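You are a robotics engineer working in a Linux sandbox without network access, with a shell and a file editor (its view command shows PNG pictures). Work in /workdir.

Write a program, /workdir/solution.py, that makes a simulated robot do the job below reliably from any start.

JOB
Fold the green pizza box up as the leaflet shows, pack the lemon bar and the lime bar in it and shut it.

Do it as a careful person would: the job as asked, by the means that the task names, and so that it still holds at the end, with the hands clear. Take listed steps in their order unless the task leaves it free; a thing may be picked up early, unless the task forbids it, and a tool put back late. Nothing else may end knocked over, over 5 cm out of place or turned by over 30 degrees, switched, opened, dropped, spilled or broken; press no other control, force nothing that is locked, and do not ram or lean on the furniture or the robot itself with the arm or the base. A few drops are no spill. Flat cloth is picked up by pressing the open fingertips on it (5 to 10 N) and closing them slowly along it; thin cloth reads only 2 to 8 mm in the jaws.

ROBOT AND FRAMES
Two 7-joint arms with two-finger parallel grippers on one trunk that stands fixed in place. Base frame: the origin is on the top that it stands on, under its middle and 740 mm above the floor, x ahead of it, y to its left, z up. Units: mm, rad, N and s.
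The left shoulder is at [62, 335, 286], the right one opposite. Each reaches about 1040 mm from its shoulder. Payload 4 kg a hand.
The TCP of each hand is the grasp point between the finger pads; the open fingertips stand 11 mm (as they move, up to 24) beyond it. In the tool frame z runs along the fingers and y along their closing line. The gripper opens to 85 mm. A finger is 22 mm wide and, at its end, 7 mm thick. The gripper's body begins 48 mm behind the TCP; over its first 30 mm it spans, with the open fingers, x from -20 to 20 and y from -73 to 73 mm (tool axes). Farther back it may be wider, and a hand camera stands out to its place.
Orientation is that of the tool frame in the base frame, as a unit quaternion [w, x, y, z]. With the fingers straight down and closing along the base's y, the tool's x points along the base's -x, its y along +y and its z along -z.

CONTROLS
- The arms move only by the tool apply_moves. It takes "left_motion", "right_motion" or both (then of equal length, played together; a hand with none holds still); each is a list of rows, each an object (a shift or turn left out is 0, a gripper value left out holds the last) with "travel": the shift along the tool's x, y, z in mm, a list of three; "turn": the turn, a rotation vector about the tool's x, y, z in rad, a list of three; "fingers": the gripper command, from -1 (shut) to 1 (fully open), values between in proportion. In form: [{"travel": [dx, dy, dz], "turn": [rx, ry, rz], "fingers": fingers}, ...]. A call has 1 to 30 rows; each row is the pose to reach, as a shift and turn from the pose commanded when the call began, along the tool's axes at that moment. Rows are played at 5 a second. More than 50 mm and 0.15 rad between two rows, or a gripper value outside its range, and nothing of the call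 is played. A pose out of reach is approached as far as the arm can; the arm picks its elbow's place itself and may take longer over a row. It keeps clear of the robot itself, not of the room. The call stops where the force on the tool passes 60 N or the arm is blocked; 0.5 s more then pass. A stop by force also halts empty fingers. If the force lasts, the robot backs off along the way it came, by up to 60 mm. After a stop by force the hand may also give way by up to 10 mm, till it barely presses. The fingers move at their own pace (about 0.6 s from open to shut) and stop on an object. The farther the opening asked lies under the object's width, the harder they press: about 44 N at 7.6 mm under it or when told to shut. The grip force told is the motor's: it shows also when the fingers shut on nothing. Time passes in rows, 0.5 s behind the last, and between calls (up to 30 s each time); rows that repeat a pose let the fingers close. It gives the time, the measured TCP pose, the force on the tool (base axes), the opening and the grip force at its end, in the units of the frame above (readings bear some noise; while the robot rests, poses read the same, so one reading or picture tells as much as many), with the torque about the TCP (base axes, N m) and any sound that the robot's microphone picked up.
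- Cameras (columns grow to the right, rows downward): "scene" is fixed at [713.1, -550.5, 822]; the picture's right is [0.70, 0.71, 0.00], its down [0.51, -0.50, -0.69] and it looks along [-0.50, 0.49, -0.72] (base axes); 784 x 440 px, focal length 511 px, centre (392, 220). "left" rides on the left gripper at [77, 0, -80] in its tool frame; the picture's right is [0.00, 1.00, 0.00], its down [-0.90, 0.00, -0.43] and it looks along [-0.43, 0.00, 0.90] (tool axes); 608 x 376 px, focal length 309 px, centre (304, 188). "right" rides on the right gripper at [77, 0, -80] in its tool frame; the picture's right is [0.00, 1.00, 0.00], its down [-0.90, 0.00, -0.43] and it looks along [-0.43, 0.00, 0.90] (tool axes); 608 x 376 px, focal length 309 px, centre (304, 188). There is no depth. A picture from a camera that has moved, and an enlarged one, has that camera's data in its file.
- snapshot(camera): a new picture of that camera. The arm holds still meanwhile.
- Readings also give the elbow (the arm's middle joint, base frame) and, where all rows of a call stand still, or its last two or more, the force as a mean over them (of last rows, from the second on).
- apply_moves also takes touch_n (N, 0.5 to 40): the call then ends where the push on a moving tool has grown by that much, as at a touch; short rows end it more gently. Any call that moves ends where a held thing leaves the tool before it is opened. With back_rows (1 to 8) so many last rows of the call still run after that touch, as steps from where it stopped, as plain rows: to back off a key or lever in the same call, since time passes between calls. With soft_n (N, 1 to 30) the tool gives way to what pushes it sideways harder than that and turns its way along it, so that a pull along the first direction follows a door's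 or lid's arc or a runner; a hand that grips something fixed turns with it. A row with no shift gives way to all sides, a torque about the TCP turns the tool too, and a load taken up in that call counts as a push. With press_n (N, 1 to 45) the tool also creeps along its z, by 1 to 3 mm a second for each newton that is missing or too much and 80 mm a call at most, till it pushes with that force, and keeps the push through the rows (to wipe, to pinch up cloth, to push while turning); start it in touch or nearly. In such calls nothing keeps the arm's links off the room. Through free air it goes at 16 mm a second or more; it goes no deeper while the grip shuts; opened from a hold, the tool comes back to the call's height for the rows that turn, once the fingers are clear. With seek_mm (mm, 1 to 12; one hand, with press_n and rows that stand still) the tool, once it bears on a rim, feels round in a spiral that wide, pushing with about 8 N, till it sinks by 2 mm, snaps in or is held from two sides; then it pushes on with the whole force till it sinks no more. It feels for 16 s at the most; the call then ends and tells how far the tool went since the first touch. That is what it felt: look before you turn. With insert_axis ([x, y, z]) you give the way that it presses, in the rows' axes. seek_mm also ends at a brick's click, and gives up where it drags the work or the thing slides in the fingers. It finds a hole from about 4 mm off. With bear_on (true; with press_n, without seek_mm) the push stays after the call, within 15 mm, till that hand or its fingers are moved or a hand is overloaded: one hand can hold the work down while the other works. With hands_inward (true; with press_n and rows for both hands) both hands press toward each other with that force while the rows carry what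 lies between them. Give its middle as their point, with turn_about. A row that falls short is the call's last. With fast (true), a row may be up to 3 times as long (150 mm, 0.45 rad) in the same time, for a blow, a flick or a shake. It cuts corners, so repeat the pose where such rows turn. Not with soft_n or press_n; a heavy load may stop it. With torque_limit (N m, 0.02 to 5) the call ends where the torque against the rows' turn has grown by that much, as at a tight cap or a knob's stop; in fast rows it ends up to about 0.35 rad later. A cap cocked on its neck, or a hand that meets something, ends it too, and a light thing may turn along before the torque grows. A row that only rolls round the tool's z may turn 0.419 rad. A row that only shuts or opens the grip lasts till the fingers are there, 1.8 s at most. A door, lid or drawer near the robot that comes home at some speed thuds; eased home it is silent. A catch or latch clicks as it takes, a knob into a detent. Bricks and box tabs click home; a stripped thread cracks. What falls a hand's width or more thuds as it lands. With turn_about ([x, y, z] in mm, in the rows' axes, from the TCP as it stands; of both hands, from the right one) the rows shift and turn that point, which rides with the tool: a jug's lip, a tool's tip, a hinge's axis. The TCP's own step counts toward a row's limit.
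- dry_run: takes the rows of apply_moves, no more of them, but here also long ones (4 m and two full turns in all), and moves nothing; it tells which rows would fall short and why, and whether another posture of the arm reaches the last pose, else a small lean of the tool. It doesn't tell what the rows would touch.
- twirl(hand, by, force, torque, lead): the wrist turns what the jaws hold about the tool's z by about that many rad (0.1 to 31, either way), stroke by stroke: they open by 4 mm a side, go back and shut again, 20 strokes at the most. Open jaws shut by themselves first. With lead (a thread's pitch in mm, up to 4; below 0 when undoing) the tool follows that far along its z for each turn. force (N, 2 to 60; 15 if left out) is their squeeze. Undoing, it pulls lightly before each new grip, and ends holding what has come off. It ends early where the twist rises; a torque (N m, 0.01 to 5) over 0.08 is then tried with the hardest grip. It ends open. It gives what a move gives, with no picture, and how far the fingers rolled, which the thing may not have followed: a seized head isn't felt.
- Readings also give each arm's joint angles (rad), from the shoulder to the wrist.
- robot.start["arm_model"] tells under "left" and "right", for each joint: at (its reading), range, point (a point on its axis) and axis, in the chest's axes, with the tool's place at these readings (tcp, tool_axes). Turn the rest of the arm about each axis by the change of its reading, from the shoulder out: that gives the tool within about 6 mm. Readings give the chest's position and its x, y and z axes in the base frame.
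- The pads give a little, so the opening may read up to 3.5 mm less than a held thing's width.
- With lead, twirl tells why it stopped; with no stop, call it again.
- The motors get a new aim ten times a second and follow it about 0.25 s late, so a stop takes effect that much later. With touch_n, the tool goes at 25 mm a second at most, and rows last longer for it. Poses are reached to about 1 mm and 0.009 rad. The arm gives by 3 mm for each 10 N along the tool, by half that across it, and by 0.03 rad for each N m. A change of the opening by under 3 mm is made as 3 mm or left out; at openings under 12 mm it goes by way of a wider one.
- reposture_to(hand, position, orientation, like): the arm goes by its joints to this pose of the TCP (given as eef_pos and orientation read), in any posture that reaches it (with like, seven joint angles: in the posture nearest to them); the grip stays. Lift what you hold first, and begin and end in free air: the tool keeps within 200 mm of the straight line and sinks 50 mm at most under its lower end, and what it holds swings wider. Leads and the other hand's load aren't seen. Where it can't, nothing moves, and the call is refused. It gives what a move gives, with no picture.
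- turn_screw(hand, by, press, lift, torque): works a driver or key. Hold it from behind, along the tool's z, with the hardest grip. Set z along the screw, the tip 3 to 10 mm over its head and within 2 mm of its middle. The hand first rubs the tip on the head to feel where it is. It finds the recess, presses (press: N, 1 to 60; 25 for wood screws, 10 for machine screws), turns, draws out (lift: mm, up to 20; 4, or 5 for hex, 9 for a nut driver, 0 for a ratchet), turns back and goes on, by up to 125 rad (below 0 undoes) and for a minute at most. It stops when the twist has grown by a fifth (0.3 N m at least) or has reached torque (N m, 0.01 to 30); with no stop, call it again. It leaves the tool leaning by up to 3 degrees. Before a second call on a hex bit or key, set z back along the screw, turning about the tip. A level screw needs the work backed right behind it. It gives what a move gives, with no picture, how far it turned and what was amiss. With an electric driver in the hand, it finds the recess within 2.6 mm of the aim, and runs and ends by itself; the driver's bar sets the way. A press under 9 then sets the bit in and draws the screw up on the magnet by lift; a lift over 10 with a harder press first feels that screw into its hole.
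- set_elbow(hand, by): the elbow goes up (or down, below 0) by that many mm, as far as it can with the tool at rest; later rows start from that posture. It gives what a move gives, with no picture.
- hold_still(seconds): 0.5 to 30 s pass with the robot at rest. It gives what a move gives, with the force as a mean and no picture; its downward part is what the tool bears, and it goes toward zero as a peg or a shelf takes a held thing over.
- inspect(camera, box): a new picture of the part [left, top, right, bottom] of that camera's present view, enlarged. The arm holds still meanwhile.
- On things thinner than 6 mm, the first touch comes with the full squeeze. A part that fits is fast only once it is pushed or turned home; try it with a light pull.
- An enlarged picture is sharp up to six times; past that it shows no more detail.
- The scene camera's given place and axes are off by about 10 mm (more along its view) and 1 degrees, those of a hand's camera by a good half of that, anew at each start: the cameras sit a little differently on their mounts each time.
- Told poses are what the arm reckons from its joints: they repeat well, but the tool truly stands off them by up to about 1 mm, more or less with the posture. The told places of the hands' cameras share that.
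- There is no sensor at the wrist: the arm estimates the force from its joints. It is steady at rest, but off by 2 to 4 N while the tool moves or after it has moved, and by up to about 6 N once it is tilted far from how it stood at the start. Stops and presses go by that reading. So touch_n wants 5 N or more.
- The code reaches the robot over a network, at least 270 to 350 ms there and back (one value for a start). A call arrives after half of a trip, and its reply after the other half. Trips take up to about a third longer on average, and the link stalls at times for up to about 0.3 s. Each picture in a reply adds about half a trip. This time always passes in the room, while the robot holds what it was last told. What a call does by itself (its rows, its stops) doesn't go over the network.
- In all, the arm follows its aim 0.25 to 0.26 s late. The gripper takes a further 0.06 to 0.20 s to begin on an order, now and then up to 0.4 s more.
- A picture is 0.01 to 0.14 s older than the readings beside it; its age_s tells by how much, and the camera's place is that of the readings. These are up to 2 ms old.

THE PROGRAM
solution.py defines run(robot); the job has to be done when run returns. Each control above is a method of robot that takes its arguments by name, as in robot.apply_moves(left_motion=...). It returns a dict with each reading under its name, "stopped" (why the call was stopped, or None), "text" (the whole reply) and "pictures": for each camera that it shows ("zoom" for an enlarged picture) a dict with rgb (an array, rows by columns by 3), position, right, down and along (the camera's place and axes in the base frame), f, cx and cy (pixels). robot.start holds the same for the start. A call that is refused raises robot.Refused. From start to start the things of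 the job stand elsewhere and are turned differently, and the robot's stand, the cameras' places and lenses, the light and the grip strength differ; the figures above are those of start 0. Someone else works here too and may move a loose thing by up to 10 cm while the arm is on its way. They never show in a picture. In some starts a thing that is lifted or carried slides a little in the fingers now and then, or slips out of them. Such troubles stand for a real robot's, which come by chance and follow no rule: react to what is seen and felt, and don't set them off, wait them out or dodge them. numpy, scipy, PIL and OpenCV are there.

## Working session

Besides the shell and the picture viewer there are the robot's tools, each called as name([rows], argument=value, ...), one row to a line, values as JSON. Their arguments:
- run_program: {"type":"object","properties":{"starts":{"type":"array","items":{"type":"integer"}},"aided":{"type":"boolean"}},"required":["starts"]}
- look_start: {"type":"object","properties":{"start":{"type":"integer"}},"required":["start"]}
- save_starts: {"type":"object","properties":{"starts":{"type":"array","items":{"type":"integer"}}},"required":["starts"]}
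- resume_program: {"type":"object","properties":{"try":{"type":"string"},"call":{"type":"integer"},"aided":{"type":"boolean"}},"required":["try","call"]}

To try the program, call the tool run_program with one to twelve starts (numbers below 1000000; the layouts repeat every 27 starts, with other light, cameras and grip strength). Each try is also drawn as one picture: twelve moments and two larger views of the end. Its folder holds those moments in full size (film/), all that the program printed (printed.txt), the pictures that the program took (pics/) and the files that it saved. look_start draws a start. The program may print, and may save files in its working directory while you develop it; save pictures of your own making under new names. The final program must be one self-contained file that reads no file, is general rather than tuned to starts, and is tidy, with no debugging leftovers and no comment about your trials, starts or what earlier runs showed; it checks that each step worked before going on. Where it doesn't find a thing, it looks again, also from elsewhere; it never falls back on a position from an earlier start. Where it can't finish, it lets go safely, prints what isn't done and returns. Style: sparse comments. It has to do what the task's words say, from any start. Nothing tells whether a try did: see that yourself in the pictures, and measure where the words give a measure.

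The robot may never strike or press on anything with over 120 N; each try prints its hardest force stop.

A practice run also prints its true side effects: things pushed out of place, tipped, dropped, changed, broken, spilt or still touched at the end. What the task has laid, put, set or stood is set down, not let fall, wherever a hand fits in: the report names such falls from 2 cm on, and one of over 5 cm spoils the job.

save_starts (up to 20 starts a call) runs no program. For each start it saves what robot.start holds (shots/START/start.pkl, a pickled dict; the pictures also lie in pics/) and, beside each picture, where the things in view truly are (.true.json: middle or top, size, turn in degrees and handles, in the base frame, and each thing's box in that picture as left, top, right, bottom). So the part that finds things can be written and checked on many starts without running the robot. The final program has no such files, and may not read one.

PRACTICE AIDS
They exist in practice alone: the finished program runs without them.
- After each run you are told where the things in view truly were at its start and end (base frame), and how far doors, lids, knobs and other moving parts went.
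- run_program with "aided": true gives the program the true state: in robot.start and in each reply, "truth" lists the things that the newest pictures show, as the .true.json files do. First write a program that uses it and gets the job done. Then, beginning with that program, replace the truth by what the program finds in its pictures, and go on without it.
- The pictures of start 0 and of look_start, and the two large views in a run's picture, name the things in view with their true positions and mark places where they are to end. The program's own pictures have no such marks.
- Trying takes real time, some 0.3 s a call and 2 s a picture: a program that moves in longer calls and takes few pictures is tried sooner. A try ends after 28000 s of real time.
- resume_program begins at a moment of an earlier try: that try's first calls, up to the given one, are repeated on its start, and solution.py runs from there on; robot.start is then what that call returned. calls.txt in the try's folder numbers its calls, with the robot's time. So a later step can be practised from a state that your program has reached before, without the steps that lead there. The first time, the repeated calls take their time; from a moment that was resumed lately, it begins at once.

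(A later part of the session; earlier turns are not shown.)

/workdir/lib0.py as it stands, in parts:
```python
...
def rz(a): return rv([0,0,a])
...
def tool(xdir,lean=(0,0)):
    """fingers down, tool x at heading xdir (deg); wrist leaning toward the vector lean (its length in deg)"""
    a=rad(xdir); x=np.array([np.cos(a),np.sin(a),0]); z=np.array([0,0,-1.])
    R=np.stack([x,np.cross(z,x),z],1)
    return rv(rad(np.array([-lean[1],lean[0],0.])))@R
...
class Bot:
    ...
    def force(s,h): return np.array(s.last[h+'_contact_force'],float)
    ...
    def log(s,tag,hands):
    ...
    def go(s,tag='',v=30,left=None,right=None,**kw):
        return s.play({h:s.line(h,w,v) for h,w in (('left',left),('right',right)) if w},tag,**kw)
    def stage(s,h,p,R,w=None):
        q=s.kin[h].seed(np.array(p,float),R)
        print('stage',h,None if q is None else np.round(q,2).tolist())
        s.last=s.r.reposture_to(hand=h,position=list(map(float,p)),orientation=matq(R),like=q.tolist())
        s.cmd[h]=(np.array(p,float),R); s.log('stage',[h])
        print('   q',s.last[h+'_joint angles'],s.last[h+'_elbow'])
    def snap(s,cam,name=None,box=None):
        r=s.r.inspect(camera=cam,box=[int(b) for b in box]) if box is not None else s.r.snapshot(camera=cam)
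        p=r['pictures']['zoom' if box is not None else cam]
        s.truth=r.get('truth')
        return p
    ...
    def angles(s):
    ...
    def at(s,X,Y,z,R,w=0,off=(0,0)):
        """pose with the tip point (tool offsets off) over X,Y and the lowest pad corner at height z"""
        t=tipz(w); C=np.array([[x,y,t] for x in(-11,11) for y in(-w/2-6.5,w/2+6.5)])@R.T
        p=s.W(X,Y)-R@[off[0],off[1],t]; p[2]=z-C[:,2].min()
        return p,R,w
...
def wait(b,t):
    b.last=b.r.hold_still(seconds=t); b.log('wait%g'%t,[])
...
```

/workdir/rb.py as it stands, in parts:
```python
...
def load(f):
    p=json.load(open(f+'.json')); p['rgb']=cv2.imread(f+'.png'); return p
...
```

View /workdir/runs/059_start26/film.png

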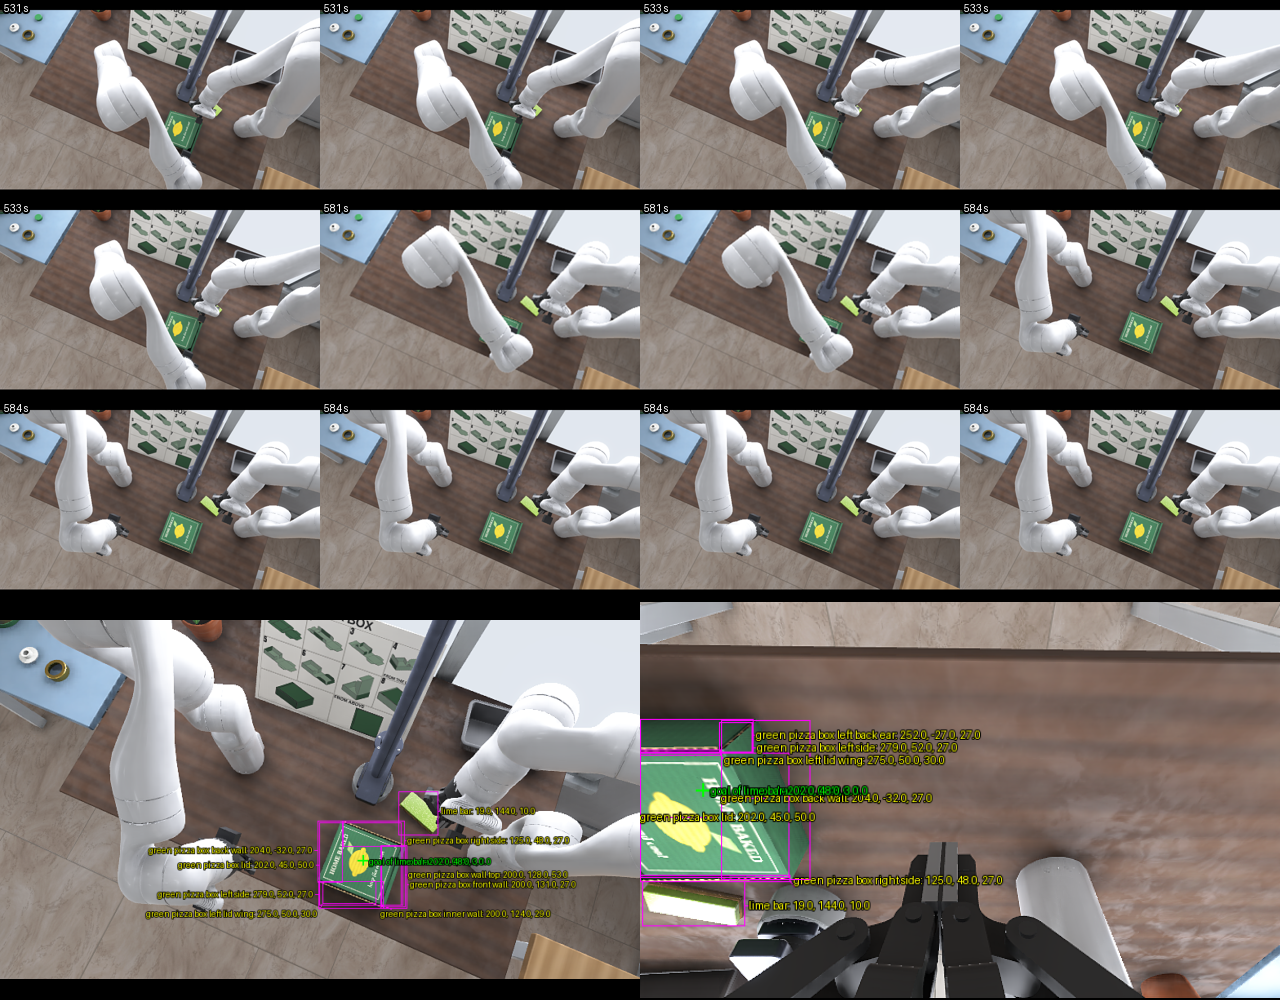

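View /workdir/v/r0.png

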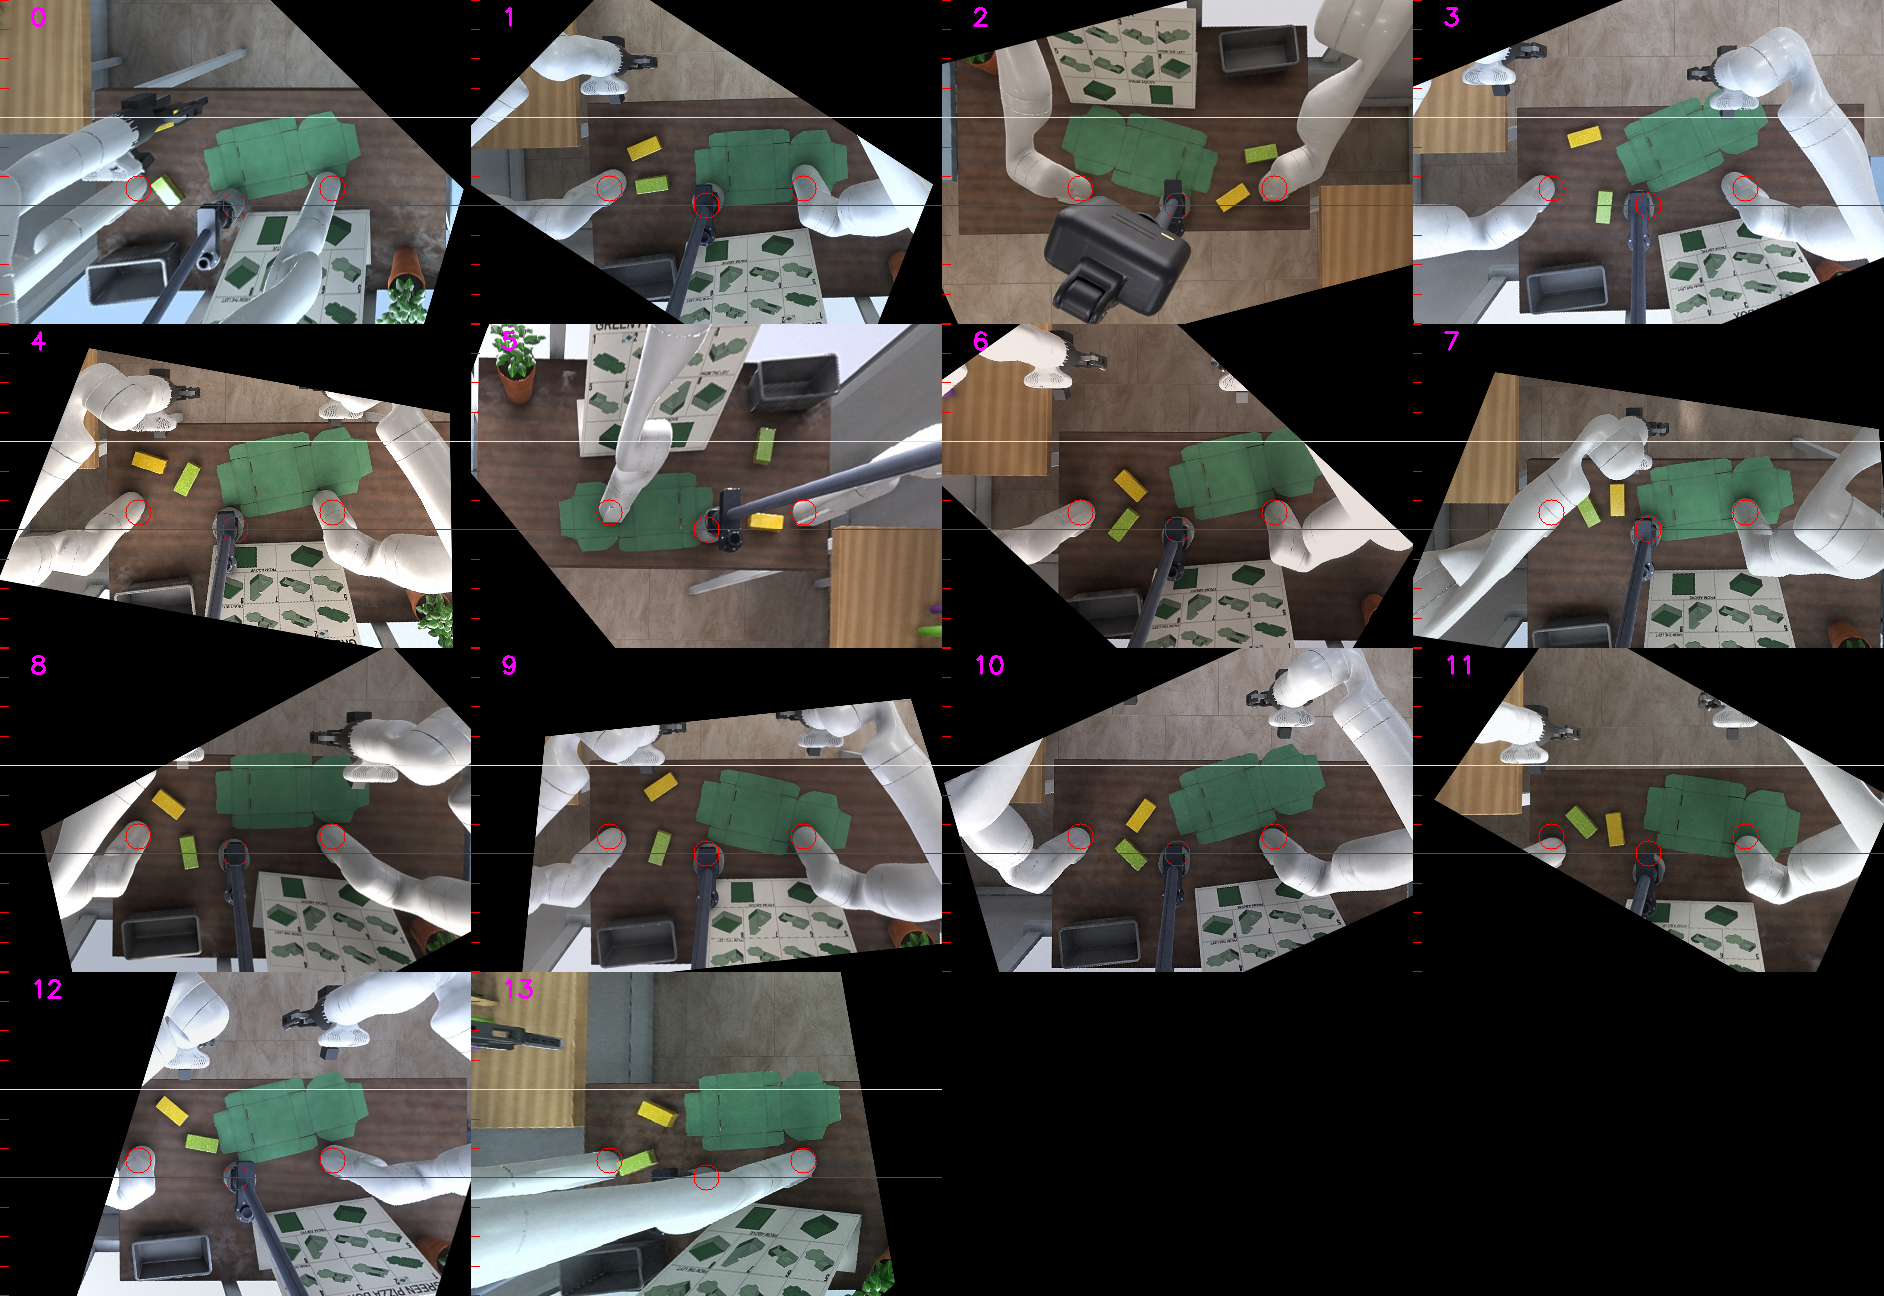

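View /workdir/v/r1.png

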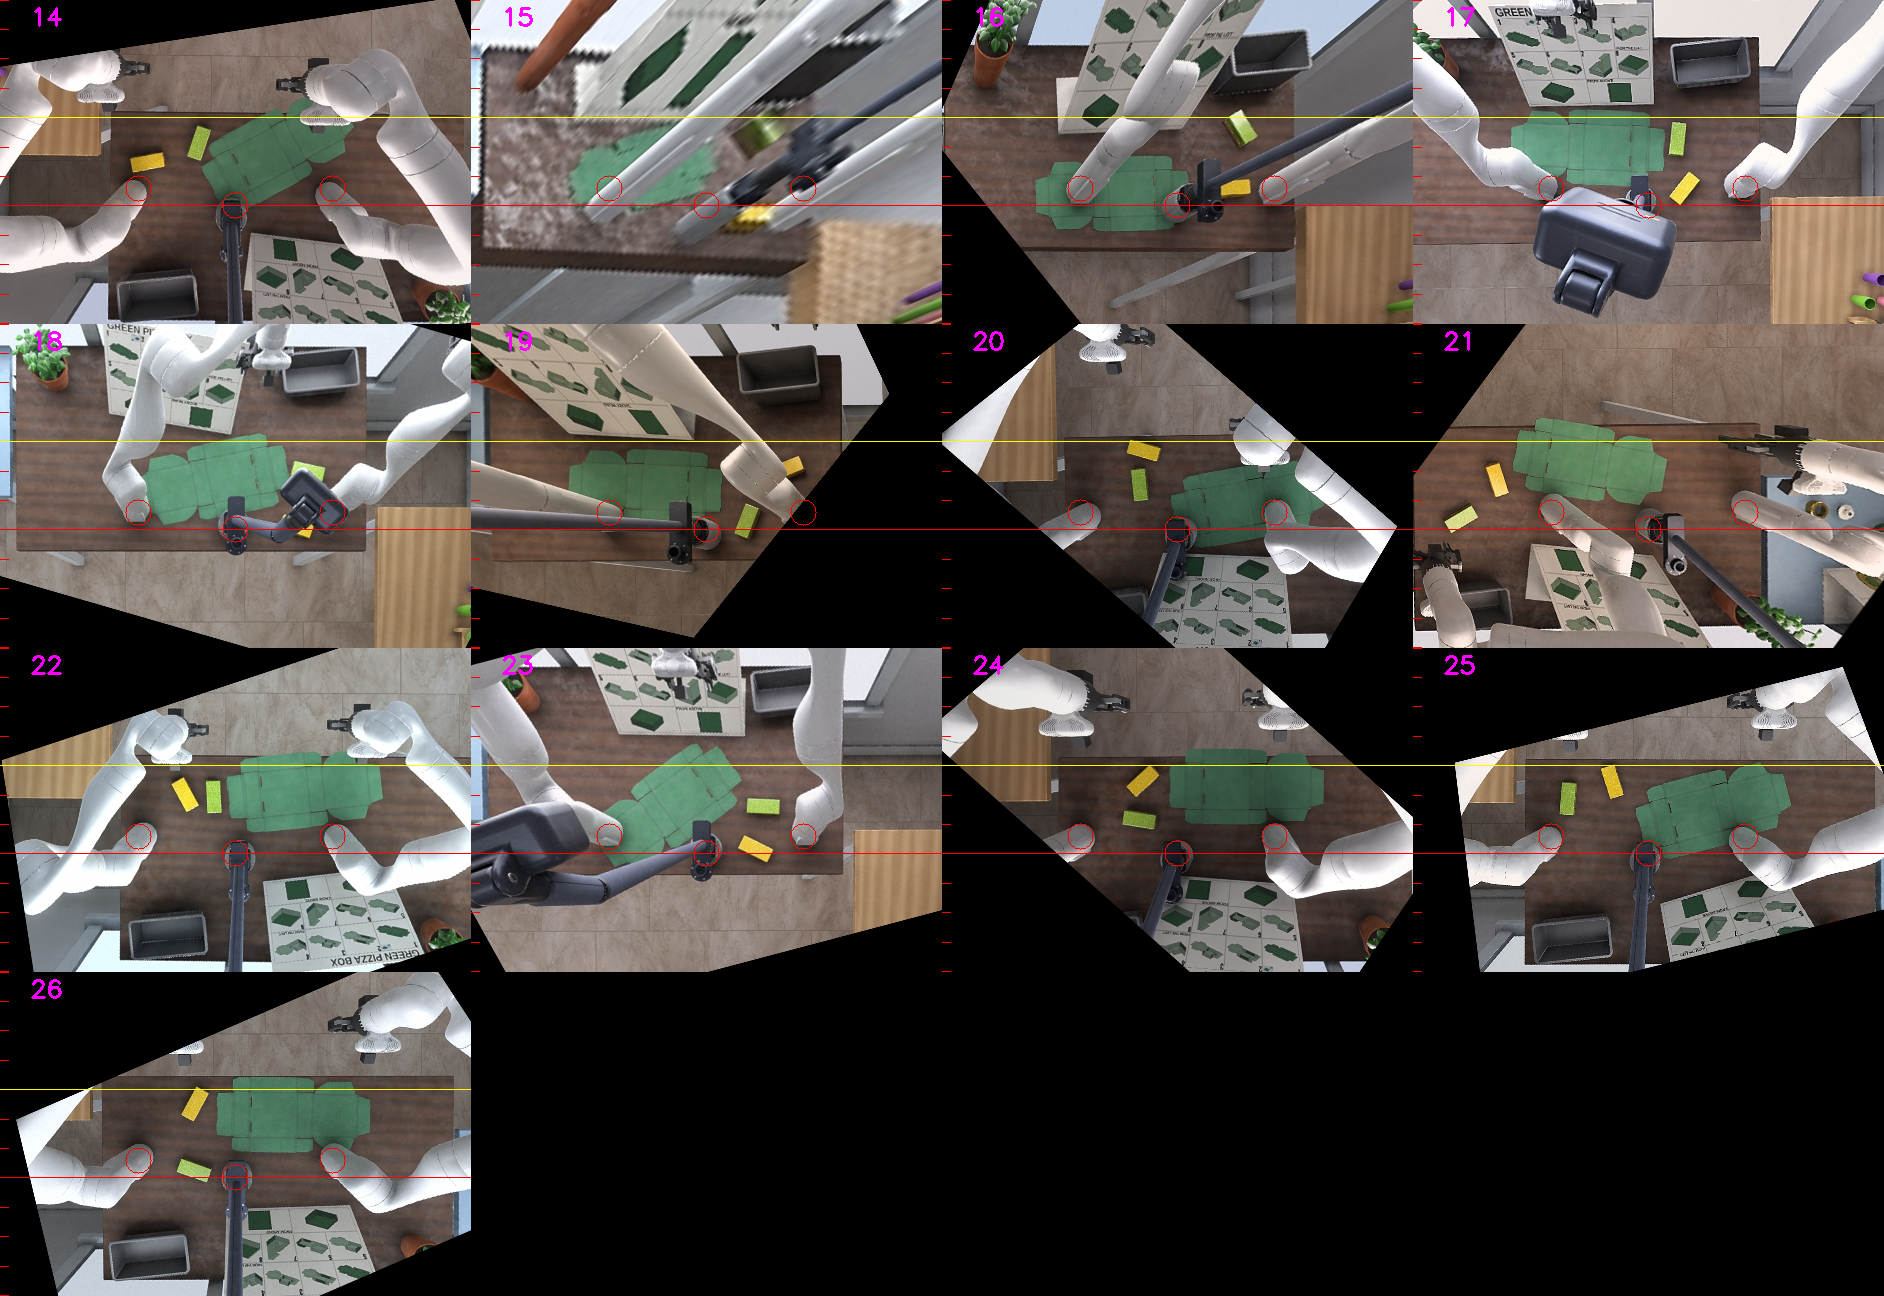

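```bash
cd /workdir && cat rect.py && nproc && free -g && python3 - <<'EOF'
import json,pickle,numpy as np,glob
for n in range(27):
    st=pickle.load(open(f'shots/{n}/start.pkl','rb'))
    T={}
    for f in glob.glob(f'shots/{n}/pics/*.true.json'):
        for t in json.load(open(f))['things']: T[t['name']]=t
    s=f"{n:2d} "
    for k in ('green pizza box','lemon bar','lime bar'):
        t=T.get(k); s+=f"{k[:5]} "+(f"({t['centre'][0]:.0f},{t['centre'][1]:.0f}) {t['yaw']:.0f} " if t else 'NONE ')
    c=st['pictures']['scene']
    s+=f" cam {np.round(c['position']).astype(int).tolist()} L{np.round(st['left_eef_pos']).astype(int).tolist()} R{np.round(st['right_eef_pos']).astype(int).tolist()}"
    o=[k for k in T if not k.startswith('green pizza') and not k.endswith(' bar')]
    print(s,o)
EOF
```

```text
import pickle,json,numpy as np,cv2
def proj(p,P):
    d=np.asarray(P,float)-np.array(p['position'])
    z=d@np.array(p['along'])
    return np.stack([p['cx']+p['f']*(d@np.array(p['right']))/z,p['cy']+p['f']*(d@np.array(p['down']))/z],-1),z
def rect(p,x0,x1,y0,y1,s,z=0):
    X,Y=np.meshgrid(np.arange(x1,x0,-s),np.arange(y1,y0,-s),indexing='ij')
    uv,d=proj(p,np.stack([X,Y,np.full_like(X,z,dtype=float)],-1))
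    uv[d<0]=-10
    return cv2.remap(p['rgb'],(uv[...,0]-.5).astype('f4'),(uv[...,1]-.5).astype('f4'),cv2.INTER_LINEAR)
if __name__=='__main__':
  for g in range(2):
    T=[]
    for i in range(g*14,min(27,g*14+14)):
        s=pickle.load(open(f'shots/{i}/start.pkl','rb'))
        im=rect(s['pictures']['scene'],-400,700,-800,800,3.4).copy()
        def px(x,y): return int((800-y)/3.4),int((700-x)/3.4)
        for x in range(-400,701,100): cv2.line(im,px(x,800),px(x,770 if x else -800),(255,0,0),1)
        for x in (300,): cv2.line(im,px(x,800),px(x,-800),(255,255,0),1)
        for c in [(0,0),(60,330),(60,-330)]: cv2.circle(im,px(*c),int(46/3.4),(255,0,0),1)
        cv2.putText(im,str(i),(30,25),0,.8,(255,0,255),2)
        T.append(im)
    while len(T)<16: T.append(T[0]*0)
    cv2.imwrite(f'v/r{g}.png',np.vstack([np.hstack(T[k*4:k*4+4]) for k in range(4)])[...,::-1])
2
               total        used        free      shared  buff/cache   available
Mem:               3           0           3           0           0           3
Swap:              0           0           0
 0 green (149,-112) -168 lemon (288,205) -160 lime  (45,204) -53  cam [713, -550, 822] L[505, 445, 312] R[457, -53, 237] ['green lolly mould']
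 1 green (100,-145) -178 lemon (177,213) 21 lime  (53,192) 7  cam [373, -196, 1015] L[439, 137, 244] R[479, -257, 255] []
 2 green (166,53) -17 lemon (26,-195) 34 lime  (173,-292) -170  cam [-120, -81, 1095] L[544, -11, 312] R[434, -453, 336] ['leaflet', 'loaf tin']
 3 green (202,-124) -158 lemon (236,179) -165 lime  (-1,116) -96  cam [376, -1, 1072] L[472, 269, 337] R[420, -189, 328] []
 4 green (160,-157) -169 lemon (208,263) 161 lime  (152,138) -118  cam [466, -106, 1021] L[447, 109, 259] R[467, -278, 237] []
 5 green (50,179) 5 lemon (18,-181) 175 lime  (272,-172) 82  cam [-356, 538, 861] L[423, 180, 258] R[425, -175, 268] ['leaflet', 'loaf tin']
 6 green (189,-163) -167 lemon (156,161) -44 lime  (27,184) -128  cam [357, -217, 1054] L[509, 192, 254] R[502, -209, 274] []
 7 green (101,-161) -172 lemon (104,98) 91 lime  (70,198) 117  cam [465, -133, 1082] L[376, -18, 258] R[512, -537, 245] []
 8 green (216,-129) -177 lemon (168,221) 142 lime  (8,149) -79  cam [422, 83, 1032] L[438, 141, 285] R[412, -205, 337] []
 9 green (155,-154) 168 lemon (247,161) -146 lime  (40,167) 72  cam [435, -75, 1025] L[448, 101, 304] R[478, -258, 265] []
10 green (206,-179) -163 lemon (149,112) -126 lime  (20,144) 136  cam [332, -56, 1070] L[539, 72, 331] R[479, -259, 271] []
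11 green (174,-176) 171 lemon (134,115) 98 lime  (159,227) -47  cam [316, -166, 1036] L[418, 192, 265] R[487, -240, 274] []
12 green (188,-116) -167 lemon (226,226) -40 lime  (115,125) -11  cam [285, 246, 1007] L[410, 208, 284] R[450, -94, 300] []
13 green (237,-127) -176 lemon (230,144) 155 lime  (69,211) 21  cam [263, -843, 721] L[478, 259, 327] R[369, -74, 338] []
14 green (182,-98) -151 lemon (169,279) -168 lime  (235,110) -108  cam [425, 40, 1077] L[465, 281, 279] R[432, -157, 334] []
15 green (217,118) 17 lemon (22,-172) -178 lime  (317,-205) 129  cam [-1577, 2244, 582] L[440, 137, 241] R[435, -150, 324] ['leaflet', 'loaf tin']
16 green (48,151) 2 lemon (58,-177) 4 lime  (263,-208) -58  cam [-615, 898, 860] L[446, 111, 298] R[432, -330, 241] ['loaf tin', 'leaflet']
17 green (187,111) -3 lemon (45,-147) 51 lime  (212,-126) 83  cam [-119, -41, 1086] L[430, 164, 264] R[533, -291, 248] ['leaflet', 'loaf tin']
18 green (167,1) 12 lemon (-5,-216) -19 lime  (181,-254) -12  cam [-290, 169, 1478] L[373, -46, 278] R[391, -585, 341] ['leaflet', 'loaf tin']
19 green (161,138) -3 lemon (216,-281) 22 lime  (42,-147) 68  cam [-213, -615, 764] L[541, 50, 327] R[447, -399, 232] ['loaf tin', 'leaflet']
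20 green (87,-158) -171 lemon (287,126) -17 lime  (170,142) -85  cam [370, -239, 1010] L[588, 64, 264] R[375, -266, 324] []
21 green (222,272) 170 lemon (161,528) -73 lime  (30,652) 30  cam [608, 952, 1203] L[65, 802, 244] R[375, 37, 340] ['loaf tin']
22 green (215,-148) -174 lemon (206,187) -61 lime  (199,90) 93  cam [478, -29, 1363] L[435, 150, 298] R[449, -306, 272] []
23 green (179,78) 36 lemon (-1,-163) 154 lime  (140,-189) 177  cam [-174, -210, 1123] L[376, -9, 271] R[481, -446, 312] ['leaflet', 'loaf tin']
24 green (232,-163) 179 lemon (255,114) 42 lime  (124,127) -9  cam [333, -204, 997] L[448, 100, 319] R[459, -291, 309] []
25 green (148,-166) -165 lemon (259,112) 108 lime  (202,260) 86  cam [302, -42, 1101] L[437, 142, 326] R[465, -282, 286] []
26 green (203,-123) 179 lemon (242,140) -119 lime  (19,144) 160  cam [314, -20, 1018] L[447, 108, 272] R[452, -301, 238] []
```

```bash
cd /workdir && cat > e45.py <<'EOF'
def run(robot):
    b=Bot(robot); b.snap('scene'); b.angles(); b.box=b.tbox
    bar=[t for t in b.truth if t['name']=='lemon bar'][0]
    b.stage('right',*b.at(0,0,170,b.T(180),85)[:2])
    D=lambda z:b.at(0,0,z,b.T(180),85)
    b.go('down',right=[D(60),D(9)]); b.go('touch',v=5,right=[D(0)])
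    b.log('f',['right'])
    c,a=b.box
    b.box=(c+[-25,-20],a); b.go('drag',v=10,right=[D(0)])
    b.box=(c+[-25,-20],a+12); b.go('turn',v=10,right=[D(0)])
    b.go('touch',v=5,right=[D(-3)])
    b.box=(c+[0,-20],a-5); b.go('both',v=10,right=[D(-3)])
    b.go('up',right=[D(100)])
    x,y,_=bar['centre']; R=tool(bar['yaw']%180-90)
    b.stage('left',np.array([x,y,190.]),R)
    b.go('down',left=[([x,y,60],R,70),([x,y,24],R,70)]); wait(b,1); f0=b.force('left')
    for w in (50,47,44,41):
        b.go('grip',left=[(None,None,w),(None,),(None,)]); print(w,b.last['left_gripper_force'],b.last['left_gripper_width'])
    b.go('lift',left=[([x,y,80],)]); wait(b,1); print(b.force('left')-f0)
    b.go('carry',left=[([x,y+30,100],rz(.5)@R),([x,y,80],R)]); wait(b,3)
    b.go('set',v=15,left=[([x,y,24],)])
    b.go('open',left=[(None,None,60),(None,),(None,)])
    b.go('up',left=[([x,y,100],)])
EOF
cat lib0.py e45.py > solution.py
```

```text
(no output)
```

run_program(starts=[26,22,24,13], aided=true)

```text
start 26: the program crashed; ended at 15 s after 5 calls; force stops 0; side effects: gift is still touched; picture: runs/060_start26/film.png
truly, at the start (base frame, mm): green pizza box middle [203.0, -123.0, 2.0], turned 179.0 degrees; lemon bar middle [242.0, 140.0, 10.0], turned -119.0 degrees; green pizza box inside top [203.0, -125.0, 3.0], turned 179.0 degrees; lime bar middle [19.0, 144.0, 10.0], turned 160.0 degrees; green pizza box left back ear middle [303.0, -231.0, 2.0], turned to 0.0 degrees (shut 90.0, open 0.0); green pizza box left lid wing middle [291.0, -337.0, 2.0], turned to 0.0 degrees (shut 90.0, open 0.0); green pizza box left front ear middle [307.0, -17.0, 2.0], turned to -0.0 degrees (shut 90.0, open 0.0); green pizza box left side middle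 [305.0, -125.0, 2.0], turned to -0.0 degrees (shut 90.0, open 0.0); green pizza box lid middle [200.0, -332.0, 2.0], turned to 0.0 degrees (shut 90.0, open 0.0); green pizza box back wall middle [201.0, -230.0, 2.0], turned to -0.0 degrees (shut 90.0, open 0.0); green pizza box inner wall middle [206.0, 42.0, 2.0], turned to 0.0 degrees (shut 90.0, open 0.0); green pizza box lid flap middle [198.0, -429.0, 2.0], turned to 0.0 degrees (shut 90.0, open 0.0); green pizza box wall top middle [205.0, 13.0, 2.0], turned to -0.0 degrees (shut 90.0, open 0.0); green pizza box front wall middle [205.0, -16.0, 2.0], turned to -0.0 degrees (shut 90.0, open 0.0); green pizza box right lid wing middle [108.0, -334.0, 2.0], turned to 0.0 degrees (shut 90.0, open 0.0); green pizza box right back ear middle [99.0, -228.0, 2.0], turned to 0.0 degrees (shut 90.0, open 0.0)
truly, at the end (base frame, mm): green pizza box middle [198.0, -125.0, 2.0], turned 179.0 degrees; lemon bar middle [242.0, 140.0, 10.0], turned -119.0 degrees; green pizza box inside top [198.0, -127.0, 3.0], turned 179.0 degrees; lime bar middle [19.0, 144.0, 10.0], turned 160.0 degrees; green pizza box right side middle [96.0, -124.0, 2.0], turned to 0.0 degrees (shut 90.0, open 0.0); green pizza box back wall middle [197.0, -232.0, 2.0], turned to 0.0 degrees (shut 90.0, open 0.0); green pizza box left side middle [300.0, -126.0, 2.0], turned to 0.0 degrees (shut 90.0, open 0.0); green pizza box front wall middle [200.0, -18.0, 2.0], turned to 0.0 degrees (shut 90.0, open 0.0); green pizza box wall top middle [200.0, 11.0, 2.0], turned to -0.0 degrees (shut 90.0, open 0.0); green pizza box left back ear middle [299.0, -233.0, 2.0], turned to 0.1 degrees (shut 90.0, open 0.0); green pizza box right front ear middle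 [98.0, -16.0, 2.0], turned to 0.0 degrees (shut 90.0, open 0.0); green pizza box left front ear middle [302.0, -19.0, 2.0], turned to 0.0 degrees (shut 90.0, open 0.0); green pizza box inner wall middle [200.0, 40.0, 2.0], turned to -0.0 degrees (shut 90.0, open 0.0); green pizza box lid middle [196.0, -334.0, 2.0], turned to -0.0 degrees (shut 90.0, open 0.0); green pizza box right lid wing middle [104.0, -336.0, 2.0], turned to 0.0 degrees (shut 90.0, open 0.0); green pizza box left lid wing middle [287.0, -339.0, 2.0], turned to 0.0 degrees (shut 90.0, open 0.0)
truly, parts that move: green pizza box left back ear turns from 90 (shut) to 0 (open) degrees: 0 at the start, 0 to 0.1 on the way, 0.1 at the end; green pizza box left lid wing turns from 90 (shut) to 0 (open) degrees: 0 at the start, 0 to 0 on the way, 0 at the end; green pizza box left front ear turns from 90 (shut) to 0 (open) degrees: -0 at the start, -0 to -0 on the way, 0 at the end; green pizza box left side turns from 90 (shut) to 0 (open) degrees: -0 at the start, -0 to -0 on the way, 0 at the end; green pizza box lid turns from 90 (shut) to 0 (open) degrees: 0 at the start, 0 to 0 on the way, -0 at the end; green pizza box back wall turns from 90 (shut) to 0 (open) degrees: -0 at the start, -0 to -0 on the way, 0 at the end; green pizza box inner wall turns from 90 (shut) to 0 (open) degrees: 0 at the start, 0 to 0 on the way, -0 at the end; green pizza box lid flap turns from 90 (shut) to 0 (open) degrees: 0 at the start, 0 to 0 on the way, 0 at the end
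      T: pizza box=[203, -123, 2]y179 lemon bar=[242, 140, 10]y-119 lime bar=[19, 144, 10]y160
stage right [1.24, 0.05, 0.29, 2.28, -0.02, 0.81, -0.95]
[11] stage |L F(0 0 0) |R e(0 0 0) w85 F(-3 -2 0)
   q [1.033, 0.051, 0.079, 2.276, -0.009, 0.812, -0.965] [76.2, -314.1, 706.0]
[14] f |L F(0 0 0) |R e(0 0 2) w86 F(-2 -1 10)
[15] drag |L F(0 0 0) |R e(17 14 2) w86 F(2 2 7) right hand out of reach, approached as far as the arm can: row 2 (row 2: joint 4 at its end (1 is at the shoulder); short by 4.0 mm and 0.0 rad)
      T: pizza box=[198, -125, 2]y179
{'left': ([0.143, 0.415, -0.559, 1.518, 0.229, 1.272, 2.414], [225.9, 312.0, 671.9]), 'right': ([0.974, 0.583, 0.003, 2.531, -0.093, 0.023, -0.894], [195.1, -141.8, 636.9])}
Traceback (most recent call last):
  File "solution.py", line 234, in run
    b.box=(c+[-25,-20],a); b.go('drag',v=10,right=[D(0)])
                           ~~~~^^^^^^^^^^^^^^^^^^^^^^^^^^
  File "solution.py", line 113, in go
    return s.play({h:s.line(h,w,v) for h,w in (('left',left),('right',right)) if w},tag,**kw)
           ~~~~~~^^^^^^^^^^^^^^^^^^^^^^^^^^^^^^^^^^^^^^^^^^^^^^^^^^^^^^^^^^^^^^^^^^^^^^^^^^^^
  File "solution.py", line 85, in play
    print({h:(s.last[h+'_joint angles'],s.last[h+'_elbow']) for h in HANDS}); raise Short()
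                                                                              ^^^^^^^^^^^^^
<run_path>.Short

start 22: the program crashed; ended at 15 s after 5 calls; force stops 0; side effects: gift is still touched; picture: runs/060_start22/film.png
truly, at the start (base frame, mm): green pizza box middle [215.0, -148.0, 2.0], turned -174.0 degrees; lemon bar middle [206.0, 187.0, 10.0], turned -61.0 degrees; green pizza box inside top [215.0, -150.0, 3.0], turned -174.0 degrees; lime bar middle [199.0, 90.0, 10.0], turned 93.0 degrees; green pizza box left lid wing middle [329.0, -349.0, 2.0], turned to 0.0 degrees (shut 90.0, open 0.0); green pizza box left back ear middle [328.0, -243.0, 2.0], turned to 0.0 degrees (shut 90.0, open 0.0); green pizza box left side middle [316.0, -137.0, 2.0], turned to -0.0 degrees (shut 90.0, open 0.0); green pizza box lid middle [238.0, -356.0, 2.0], turned to 0.0 degrees (shut 90.0, open 0.0); green pizza box back wall middle [227.0, -255.0, 2.0], turned to -0.0 degrees (shut 90.0, open 0.0); green pizza box lid flap middle [248.0, -453.0, 2.0], turned to 0.0 degrees (shut 90.0, open 0.0); green pizza box left front ear middle [304.0, -30.0, 2.0], turned to -0.0 degrees (shut 90.0, open 0.0); green pizza box inner wall middle [197.0, 15.0, 2.0], turned to -0.0 degrees (shut 90.0, open 0.0); green pizza box right lid wing middle [147.0, -370.0, 2.0], turned to 0.0 degrees (shut 90.0, open 0.0); green pizza box wall top middle [200.0, -13.0, 2.0], turned to -0.0 degrees (shut 90.0, open 0.0); green pizza box front wall middle [203.0, -42.0, 2.0], turned to -0.0 degrees (shut 90.0, open 0.0); green pizza box right back ear middle [125.0, -266.0, 2.0], turned to 0.0 degrees (shut 90.0, open 0.0)
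truly, at the end (base frame, mm): green pizza box middle [215.0, -148.0, 2.0], turned -174.0 degrees; lemon bar middle [206.0, 187.0, 10.0], turned -61.0 degrees; green pizza box inside top [215.0, -150.0, 3.0], turned -174.0 degrees; lime bar middle [199.0, 90.0, 10.0], turned 93.0 degrees; green pizza box left side middle [316.0, -137.0, 2.0], turned to 0.0 degrees (shut 90.0, open 0.0); green pizza box right side middle [113.0, -160.0, 2.0], turned to 0.0 degrees (shut 90.0, open 0.0); green pizza box front wall middle [203.0, -42.0, 2.0], turned to 0.0 degrees (shut 90.0, open 0.0); green pizza box back wall middle [226.0, -255.0, 2.0], turned to 0.0 degrees (shut 90.0, open 0.0); green pizza box wall top middle [200.0, -13.0, 2.0], turned to -0.0 degrees (shut 90.0, open 0.0); green pizza box left front ear middle [304.0, -30.0, 2.0], turned to 0.0 degrees (shut 90.0, open 0.0); green pizza box left back ear middle [328.0, -243.0, 2.0], turned to 0.0 degrees (shut 90.0, open 0.0); green pizza box right front ear middle [101.0, -53.0, 2.0], turned to -0.0 degrees (shut 90.0, open 0.0); green pizza box right back ear middle [125.0, -266.0, 2.0], turned to 0.0 degrees (shut 90.0, open 0.0); green pizza box inner wall middle [196.0, 15.0, 2.0], turned to -0.0 degrees (shut 90.0, open 0.0); green pizza box lid middle [238.0, -356.0, 2.0], turned to -0.0 degrees (shut 90.0, open 0.0); green pizza box left lid wing middle [329.0, -349.0, 2.0], turned to 0.0 degrees (shut 90.0, open 0.0)
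truly, parts that move: green pizza box left lid wing turns from 90 (shut) to 0 (open) degrees: 0 at the start, 0 to 0 on the way, 0 at the end; green pizza box left back ear turns from 90 (shut) to 0 (open) degrees: 0 at the start, 0 to 0 on the way, 0 at the end; green pizza box left side turns from 90 (shut) to 0 (open) degrees: -0 at the start, -0 to -0 on the way, 0 at the end; green pizza box lid turns from 90 (shut) to 0 (open) degrees: 0 at the start, 0 to 0 on the way, -0 at the end; green pizza box back wall turns from 90 (shut) to 0 (open) degrees: -0 at the start, -0 to -0 on the way, 0 at the end; green pizza box lid flap turns from 90 (shut) to 0 (open) degrees: 0 at the start, 0 to 0 on the way, 0 at the end; green pizza box left front ear turns from 90 (shut) to 0 (open) degrees: -0 at the start, -0 to -0 on the way, 0 at the end; green pizza box inner wall turns from 90 (shut) to 0 (open) degrees: -0 at the start, -0 to -0 on the way, -0 at the end
      T: pizza box=[215, -148, 2]y-174 lemon bar=[206, 187, 10]y-61 lime bar=[199, 90, 10]y93
stage right [1.08, 0.02, 0.23, 2.31, -0.01, 0.81, -0.75]
[10] stage |L F(0 0 0) |R e(0 0 0) w85 F(0 0 0)
   q [0.965, 0.021, 0.106, 2.307, -0.002, 0.812, -0.756] [70.0, -325.1, 706.0]
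[14] f |L F(0 0 0) |R e(1 1 3) w86 F(1 -2 8)
[15] drag |L F(0 0 0) |R e(26 21 3) w86 F(1 -2 7) right hand out of reach, approached as far as the arm can: row 1 (row 1: joint 4 at its end (1 is at the shoulder); short by 9.0 mm and 0.0 rad)
{'left': ([-0.028, 0.339, -0.656, 1.552, 0.211, 1.321, 2.489], [196.0, 341.1, 684.0]), 'right': ([0.843, 0.583, -0.021, 2.527, 0.302, 0.035, -1.059], [218.4, -160.8, 637.0])}
Traceback (most recent call last):
  File "solution.py", line 234, in run
    b.box=(c+[-25,-20],a); b.go('drag',v=10,right=[D(0)])
                           ~~~~^^^^^^^^^^^^^^^^^^^^^^^^^^
  File "solution.py", line 113, in go
    return s.play({h:s.line(h,w,v) for h,w in (('left',left),('right',right)) if w},tag,**kw)
           ~~~~~~^^^^^^^^^^^^^^^^^^^^^^^^^^^^^^^^^^^^^^^^^^^^^^^^^^^^^^^^^^^^^^^^^^^^^^^^^^^^
  File "solution.py", line 85, in play
    print({h:(s.last[h+'_joint angles'],s.last[h+'_elbow']) for h in HANDS}); raise Short()
                                                                              ^^^^^^^^^^^^^
<run_path>.Short

start 24: the program crashed; ended at 15 s after 5 calls; force stops 0; side effects: gift is still touched; picture: runs/060_start24/film.png
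truly, at the start (base frame, mm): green pizza box middle [232.0, -163.0, 2.0], turned 179.0 degrees; lemon bar middle [255.0, 114.0, 10.0], turned 42.0 degrees; green pizza box inside top [232.0, -165.0, 3.0], turned 179.0 degrees; lime bar middle [124.0, 127.0, 10.0], turned -9.0 degrees; green pizza box left back ear middle [333.0, -271.0, 2.0], turned to 0.0 degrees (shut 90.0, open 0.0); green pizza box left lid wing middle [321.0, -377.0, 2.0], turned to 0.0 degrees (shut 90.0, open 0.0); green pizza box left side middle [334.0, -164.0, 2.0], turned to -0.0 degrees (shut 90.0, open 0.0); green pizza box left front ear middle [335.0, -57.0, 2.0], turned to -0.0 degrees (shut 90.0, open 0.0); green pizza box back wall middle [231.0, -270.0, 2.0], turned to -0.0 degrees (shut 90.0, open 0.0); green pizza box lid middle [230.0, -372.0, 2.0], turned to 0.0 degrees (shut 90.0, open 0.0); green pizza box inner wall middle [234.0, 2.0, 2.0], turned to 0.0 degrees (shut 90.0, open 0.0); green pizza box wall top middle [234.0, -27.0, 2.0], turned to -0.0 degrees (shut 90.0, open 0.0); green pizza box front wall middle [233.0, -56.0, 2.0], turned to -0.0 degrees (shut 90.0, open 0.0); green pizza box lid flap middle [229.0, -470.0, 2.0], turned to 0.0 degrees (shut 90.0, open 0.0)
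truly, at the end (base frame, mm): green pizza box middle [232.0, -163.0, 2.0], turned 179.0 degrees; lemon bar middle [255.0, 114.0, 10.0], turned 42.0 degrees; green pizza box inside top [232.0, -165.0, 3.0], turned 179.0 degrees; lime bar middle [124.0, 127.0, 10.0], turned -9.0 degrees; green pizza box right side middle [130.0, -162.0, 2.0], turned to 0.0 degrees (shut 90.0, open 0.0); green pizza box left side middle [334.0, -164.0, 2.0], turned to 0.0 degrees (shut 90.0, open 0.0); green pizza box front wall middle [233.0, -56.0, 2.0], turned to 0.0 degrees (shut 90.0, open 0.0); green pizza box back wall middle [231.0, -270.0, 2.0], turned to 0.0 degrees (shut 90.0, open 0.0); green pizza box wall top middle [234.0, -27.0, 2.0], turned to -0.0 degrees (shut 90.0, open 0.0); green pizza box right back ear middle [129.0, -269.0, 2.0], turned to 0.0 degrees (shut 90.0, open 0.0); green pizza box right front ear middle [131.0, -54.0, 2.0], turned to 0.0 degrees (shut 90.0, open 0.0); green pizza box left back ear middle [333.0, -271.0, 2.0], turned to 0.0 degrees (shut 90.0, open 0.0); green pizza box left front ear middle [335.0, -57.0, 2.0], turned to 0.0 degrees (shut 90.0, open 0.0); green pizza box inner wall middle [234.0, 2.0, 2.0], turned to -0.0 degrees (shut 90.0, open 0.0); green pizza box lid middle [230.0, -372.0, 2.0], turned to -0.0 degrees (shut 90.0, open 0.0); green pizza box right lid wing middle [138.0, -375.0, 2.0], turned to 0.0 degrees (shut 90.0, open 0.0)
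truly, parts that move: green pizza box left back ear turns from 90 (shut) to 0 (open) degrees: 0 at the start, 0 to 0 on the way, 0 at the end; green pizza box left lid wing turns from 90 (shut) to 0 (open) degrees: 0 at the start, 0 to 0 on the way, 0 at the end; green pizza box left side turns from 90 (shut) to 0 (open) degrees: -0 at the start, -0 to -0 on the way, 0 at the end; green pizza box left front ear turns from 90 (shut) to 0 (open) degrees: -0 at the start, -0 to -0 on the way, 0 at the end; green pizza box back wall turns from 90 (shut) to 0 (open) degrees: -0 at the start, -0 to -0 on the way, 0 at the end; green pizza box lid turns from 90 (shut) to 0 (open) degrees: 0 at the start, 0 to 0 on the way, -0 at the end; green pizza box inner wall turns from 90 (shut) to 0 (open) degrees: 0 at the start, 0 to 0 on the way, -0 at the end; green pizza box wall top turns from 90 (shut) to 0 (open) degrees: -0 at the start, -0 to -0 on the way, -0 at the end
      T: pizza box=[232, -163, 2]y179 lemon bar=[255, 114, 10]y42 lime bar=[124, 127, 10]y-9
stage right [0.68, 0.03, -0.08, 2.3, 0.0, 0.81, -0.79]
[11] stage |L F(0 0 0) |R e(0 0 0) w85 F(0 0 0)
   q [0.482, 0.038, -0.288, 2.29, 0.01, 0.817, -0.791] [75.1, -328.2, 706.1]
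[14] f |L F(0 0 0) |R e(0 0 2) w86 F(-1 -1 6)
[15] drag |L F(0 0 0) |R e(25 20 2) w86 F(-1 -1 7) right hand out of reach, approached as far as the arm can: row 1 (row 1: joint 4 at its end (1 is at the shoulder); short by 8.0 mm and 0.0 rad)
{'left': ([0.241, 0.379, -0.435, 1.389, 0.157, 1.41, 2.468], [210.0, 299.0, 678.0]), 'right': ([0.759, 0.583, -0.01, 2.532, 0.283, 0.026, -1.066], [231.9, -174.0, 636.9])}
Traceback (most recent call last):
  File "solution.py", line 234, in run
    b.box=(c+[-25,-20],a); b.go('drag',v=10,right=[D(0)])
                           ~~~~^^^^^^^^^^^^^^^^^^^^^^^^^^
  File "solution.py", line 113, in go
    return s.play({h:s.line(h,w,v) for h,w in (('left',left),('right',right)) if w},tag,**kw)
           ~~~~~~^^^^^^^^^^^^^^^^^^^^^^^^^^^^^^^^^^^^^^^^^^^^^^^^^^^^^^^^^^^^^^^^^^^^^^^^^^^^
  File "solution.py", line 85, in play
    print({h:(s.last[h+'_joint angles'],s.last[h+'_elbow']) for h in HANDS}); raise Short()
                                                                              ^^^^^^^^^^^^^
<run_path>.Short

start 13: the program ran to its end; ended at 63 s after 23 calls; force stops 0; side effects: none; picture: runs/060_start13/film.png
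truly, at the start (base frame, mm): green pizza box middle [237.0, -127.0, 2.0], turned -176.0 degrees; lemon bar middle [230.0, 144.0, 10.0], turned 155.0 degrees; green pizza box inside top [237.0, -129.0, 3.0], turned -176.0 degrees; lime bar middle [69.0, 211.0, 10.0], turned 21.0 degrees; green pizza box left side middle [339.0, -120.0, 2.0], turned to -0.0 degrees (shut 90.0, open 0.0); green pizza box left front ear middle [332.0, -13.0, 2.0], turned to -0.0 degrees (shut 90.0, open 0.0); green pizza box front wall middle [230.0, -20.0, 2.0], turned to -0.0 degrees (shut 90.0, open 0.0); green pizza box left back ear middle [346.0, -227.0, 2.0], turned to 0.0 degrees (shut 90.0, open 0.0); green pizza box wall top middle [228.0, 9.0, 2.0], turned to -0.0 degrees (shut 90.0, open 0.0); green pizza box inner wall middle [226.0, 37.0, 2.0], turned to 0.0 degrees (shut 90.0, open 0.0); green pizza box back wall middle [244.0, -234.0, 2.0], turned to -0.0 degrees (shut 90.0, open 0.0); green pizza box right side middle [135.0, -134.0, 2.0], turned to -0.0 degrees (shut 90.0, open 0.0); green pizza box right front ear middle [128.0, -26.0, 2.0], turned to -0.0 degrees (shut 90.0, open 0.0); green pizza box left lid wing middle [343.0, -333.0, 2.0], turned to 0.0 degrees (shut 90.0, open 0.0); green pizza box right back ear middle [142.0, -240.0, 2.0], turned to 0.0 degrees (shut 90.0, open 0.0); green pizza box lid middle [251.0, -336.0, 2.0], turned to 0.0 degrees (shut 90.0, open 0.0)
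truly, at the end (base frame, mm): green pizza box middle [230.0, -137.0, 2.0], turned -177.0 degrees; green pizza box inside top [230.0, -139.0, 3.0], turned -177.0 degrees; lime bar middle [69.0, 211.0, 10.0], turned 21.0 degrees; green pizza box left side middle [332.0, -133.0, 2.0], turned to 0.2 degrees (shut 90.0, open 0.0); green pizza box back wall middle [235.0, -244.0, 2.0], turned to 0.0 degrees (shut 90.0, open 0.0); green pizza box right side middle [128.0, -142.0, 2.0], turned to 0.3 degrees (shut 90.0, open 0.0); green pizza box front wall middle [226.0, -30.0, 2.0], turned to 0.1 degrees (shut 90.0, open 0.0); green pizza box left back ear middle [337.0, -239.0, 2.0], turned to 0.4 degrees (shut 90.0, open 0.0); green pizza box inner wall middle [223.0, 27.0, 2.0], turned to -0.0 degrees (shut 90.0, open 0.0); green pizza box right back ear middle [133.0, -248.0, 2.0], turned to 0.4 degrees (shut 90.0, open 0.0); green pizza box wall top middle [224.0, -1.0, 2.0], turned to -0.0 degrees (shut 90.0, open 0.0); green pizza box left front ear middle [327.0, -25.0, 2.0], turned to 0.0 degrees (shut 90.0, open 0.0); green pizza box right front ear middle [124.0, -34.0, 2.0], turned to 0.0 degrees (shut 90.0, open 0.0); green pizza box lid middle [240.0, -346.0, 2.0], turned to -0.0 degrees (shut 90.0, open 0.0); green pizza box left lid wing middle [331.0, -345.0, 2.0], turned to 0.0 degrees (shut 90.0, open 0.0); green pizza box right lid wing middle [148.0, -354.0, 2.0], turned to 0.0 degrees (shut 90.0, open 0.0)
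truly, parts that move: green pizza box left side turns from 90 (shut) to 0 (open) degrees: -0 at the start, -0 to 0.2 on the way, 0.2 at the end; green pizza box left front ear turns from 90 (shut) to 0 (open) degrees: -0 at the start, -0 to -0 on the way, 0 at the end; green pizza box front wall turns from 90 (shut) to 0 (open) degrees: -0 at the start, -0 to 0.3 on the way, 0.1 at the end; green pizza box left back ear turns from 90 (shut) to 0 (open) degrees: 0 at the start, 0 to 0.4 on the way, 0.4 at the end; green pizza box wall top turns from 90 (shut) to 0 (open) degrees: -0 at the start, -0 to -0 on the way, -0 at the end; green pizza box inner wall turns from 90 (shut) to 0 (open) degrees: 0 at the start, 0 to 0 on the way, -0 at the end; green pizza box back wall turns from 90 (shut) to 0 (open) degrees: -0 at the start, -0 to 0.1 on the way, 0 at the end; green pizza box right side turns from 90 (shut) to 0 (open) degrees: -0 at the start, -0 to 0.3 on the way, 0.3 at the end
      T: pizza box=[237, -127, 2]y-176 lemon bar=[230, 144, 10]y155 lime bar=[69, 211, 10]y21
stage right [0.75, 0.1, -0.11, 2.22, 0.01, 0.82, -0.8]
[10] stage |L F(0 0 0) |R e(0 0 0) w85 F(1 2 2)
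   q [0.834, 0.094, -0.017, 2.224, 0.003, 0.824, -0.787] [91.0, -304.0, 705.1]
[14] f |L F(0 0 0) |R e(0 0 3) w86 F(-2 0 10)
[19] drag |L F(0 0 0) |R e(2 2 3) w86 F(4 2 9)
      T: pizza box=[218, -137, 2]y-175
[20] turn |L F(0 0 0) |R e(0 1 2) w86 F(2 1 8)
[22] both |L F(0 0 0) |R e(-3 0 3) w88 F(-7 1 20)
      T: pizza box=[230, -137, 2]y-177
[24] up |L F(0 0 0) |R e(0 0 -51) w85 F(-1 0 0) STOP row 3 (right hand): the held thing left the tool; the commanded 
stage left [0.81, 0.04, -0.01, 2.25, 0.0, 0.85, -1.96]
[38] stage |L e(0 0 0) w85 F(1 1 2) |R F(-1 0 0)
   q [0.71, 0.042, -0.115, 2.246, 0.003, 0.855, -1.958] [76.0, 323.0, 706.1]
[42] wait1 |L F(2 1 0) |R F(0 0 0)
[44] grip |L e(0 0 0) w50 F(2 1 0) |R F(0 0 0)
50 0.0 50.5
[46] grip |L e(0 0 0) w48 F(2 1 0) |R F(0 0 0) STOP row 3 (left hand): the held thing left the tool; the commanded p
      T: lemon bar=[229, 144, 10]y155
47 0.1 47.6
[47] grip |L e(0 0 0) w44 F(2 1 1) |R F(-1 0 0)
      T: lemon bar=[230, 144, 10]y155
44 2.8 44.1
[49] grip |L e(0 0 0) w42 F(2 1 0) |R F(0 0 0)
41 3.4 42.3
[50] lift |L e(0 0 0) w42 F(0 -1 0) |R F(0 0 0)
      T: lemon bar=[230, 144, 65]y155
[52] wait1 |L F(0 -1 0) |R F(0 0 0)
[-1.1 -2.2 -0.4]
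[54] carry |L e(0 0 -1) w42 F(2 0 -2) |R F(0 0 0)
      T: lemon bar=[230, 144, 64]y155
[58] wait3 |L F(2 0 -2) |R F(0 0 0)
[60] set |L e(0 1 0) w42 F(1 0 2) |R F(-1 0 0)
      T: lemon bar=[229, 145, 10]y155
[62] open |L e(0 0 0) w60 F(1 0 2) |R F(-1 0 0)
      T: lemon bar=[230, 144, 10]y155
[63] up |L e(0 1 0) w60 F(0 0 0) |R F(0 0 0)
```

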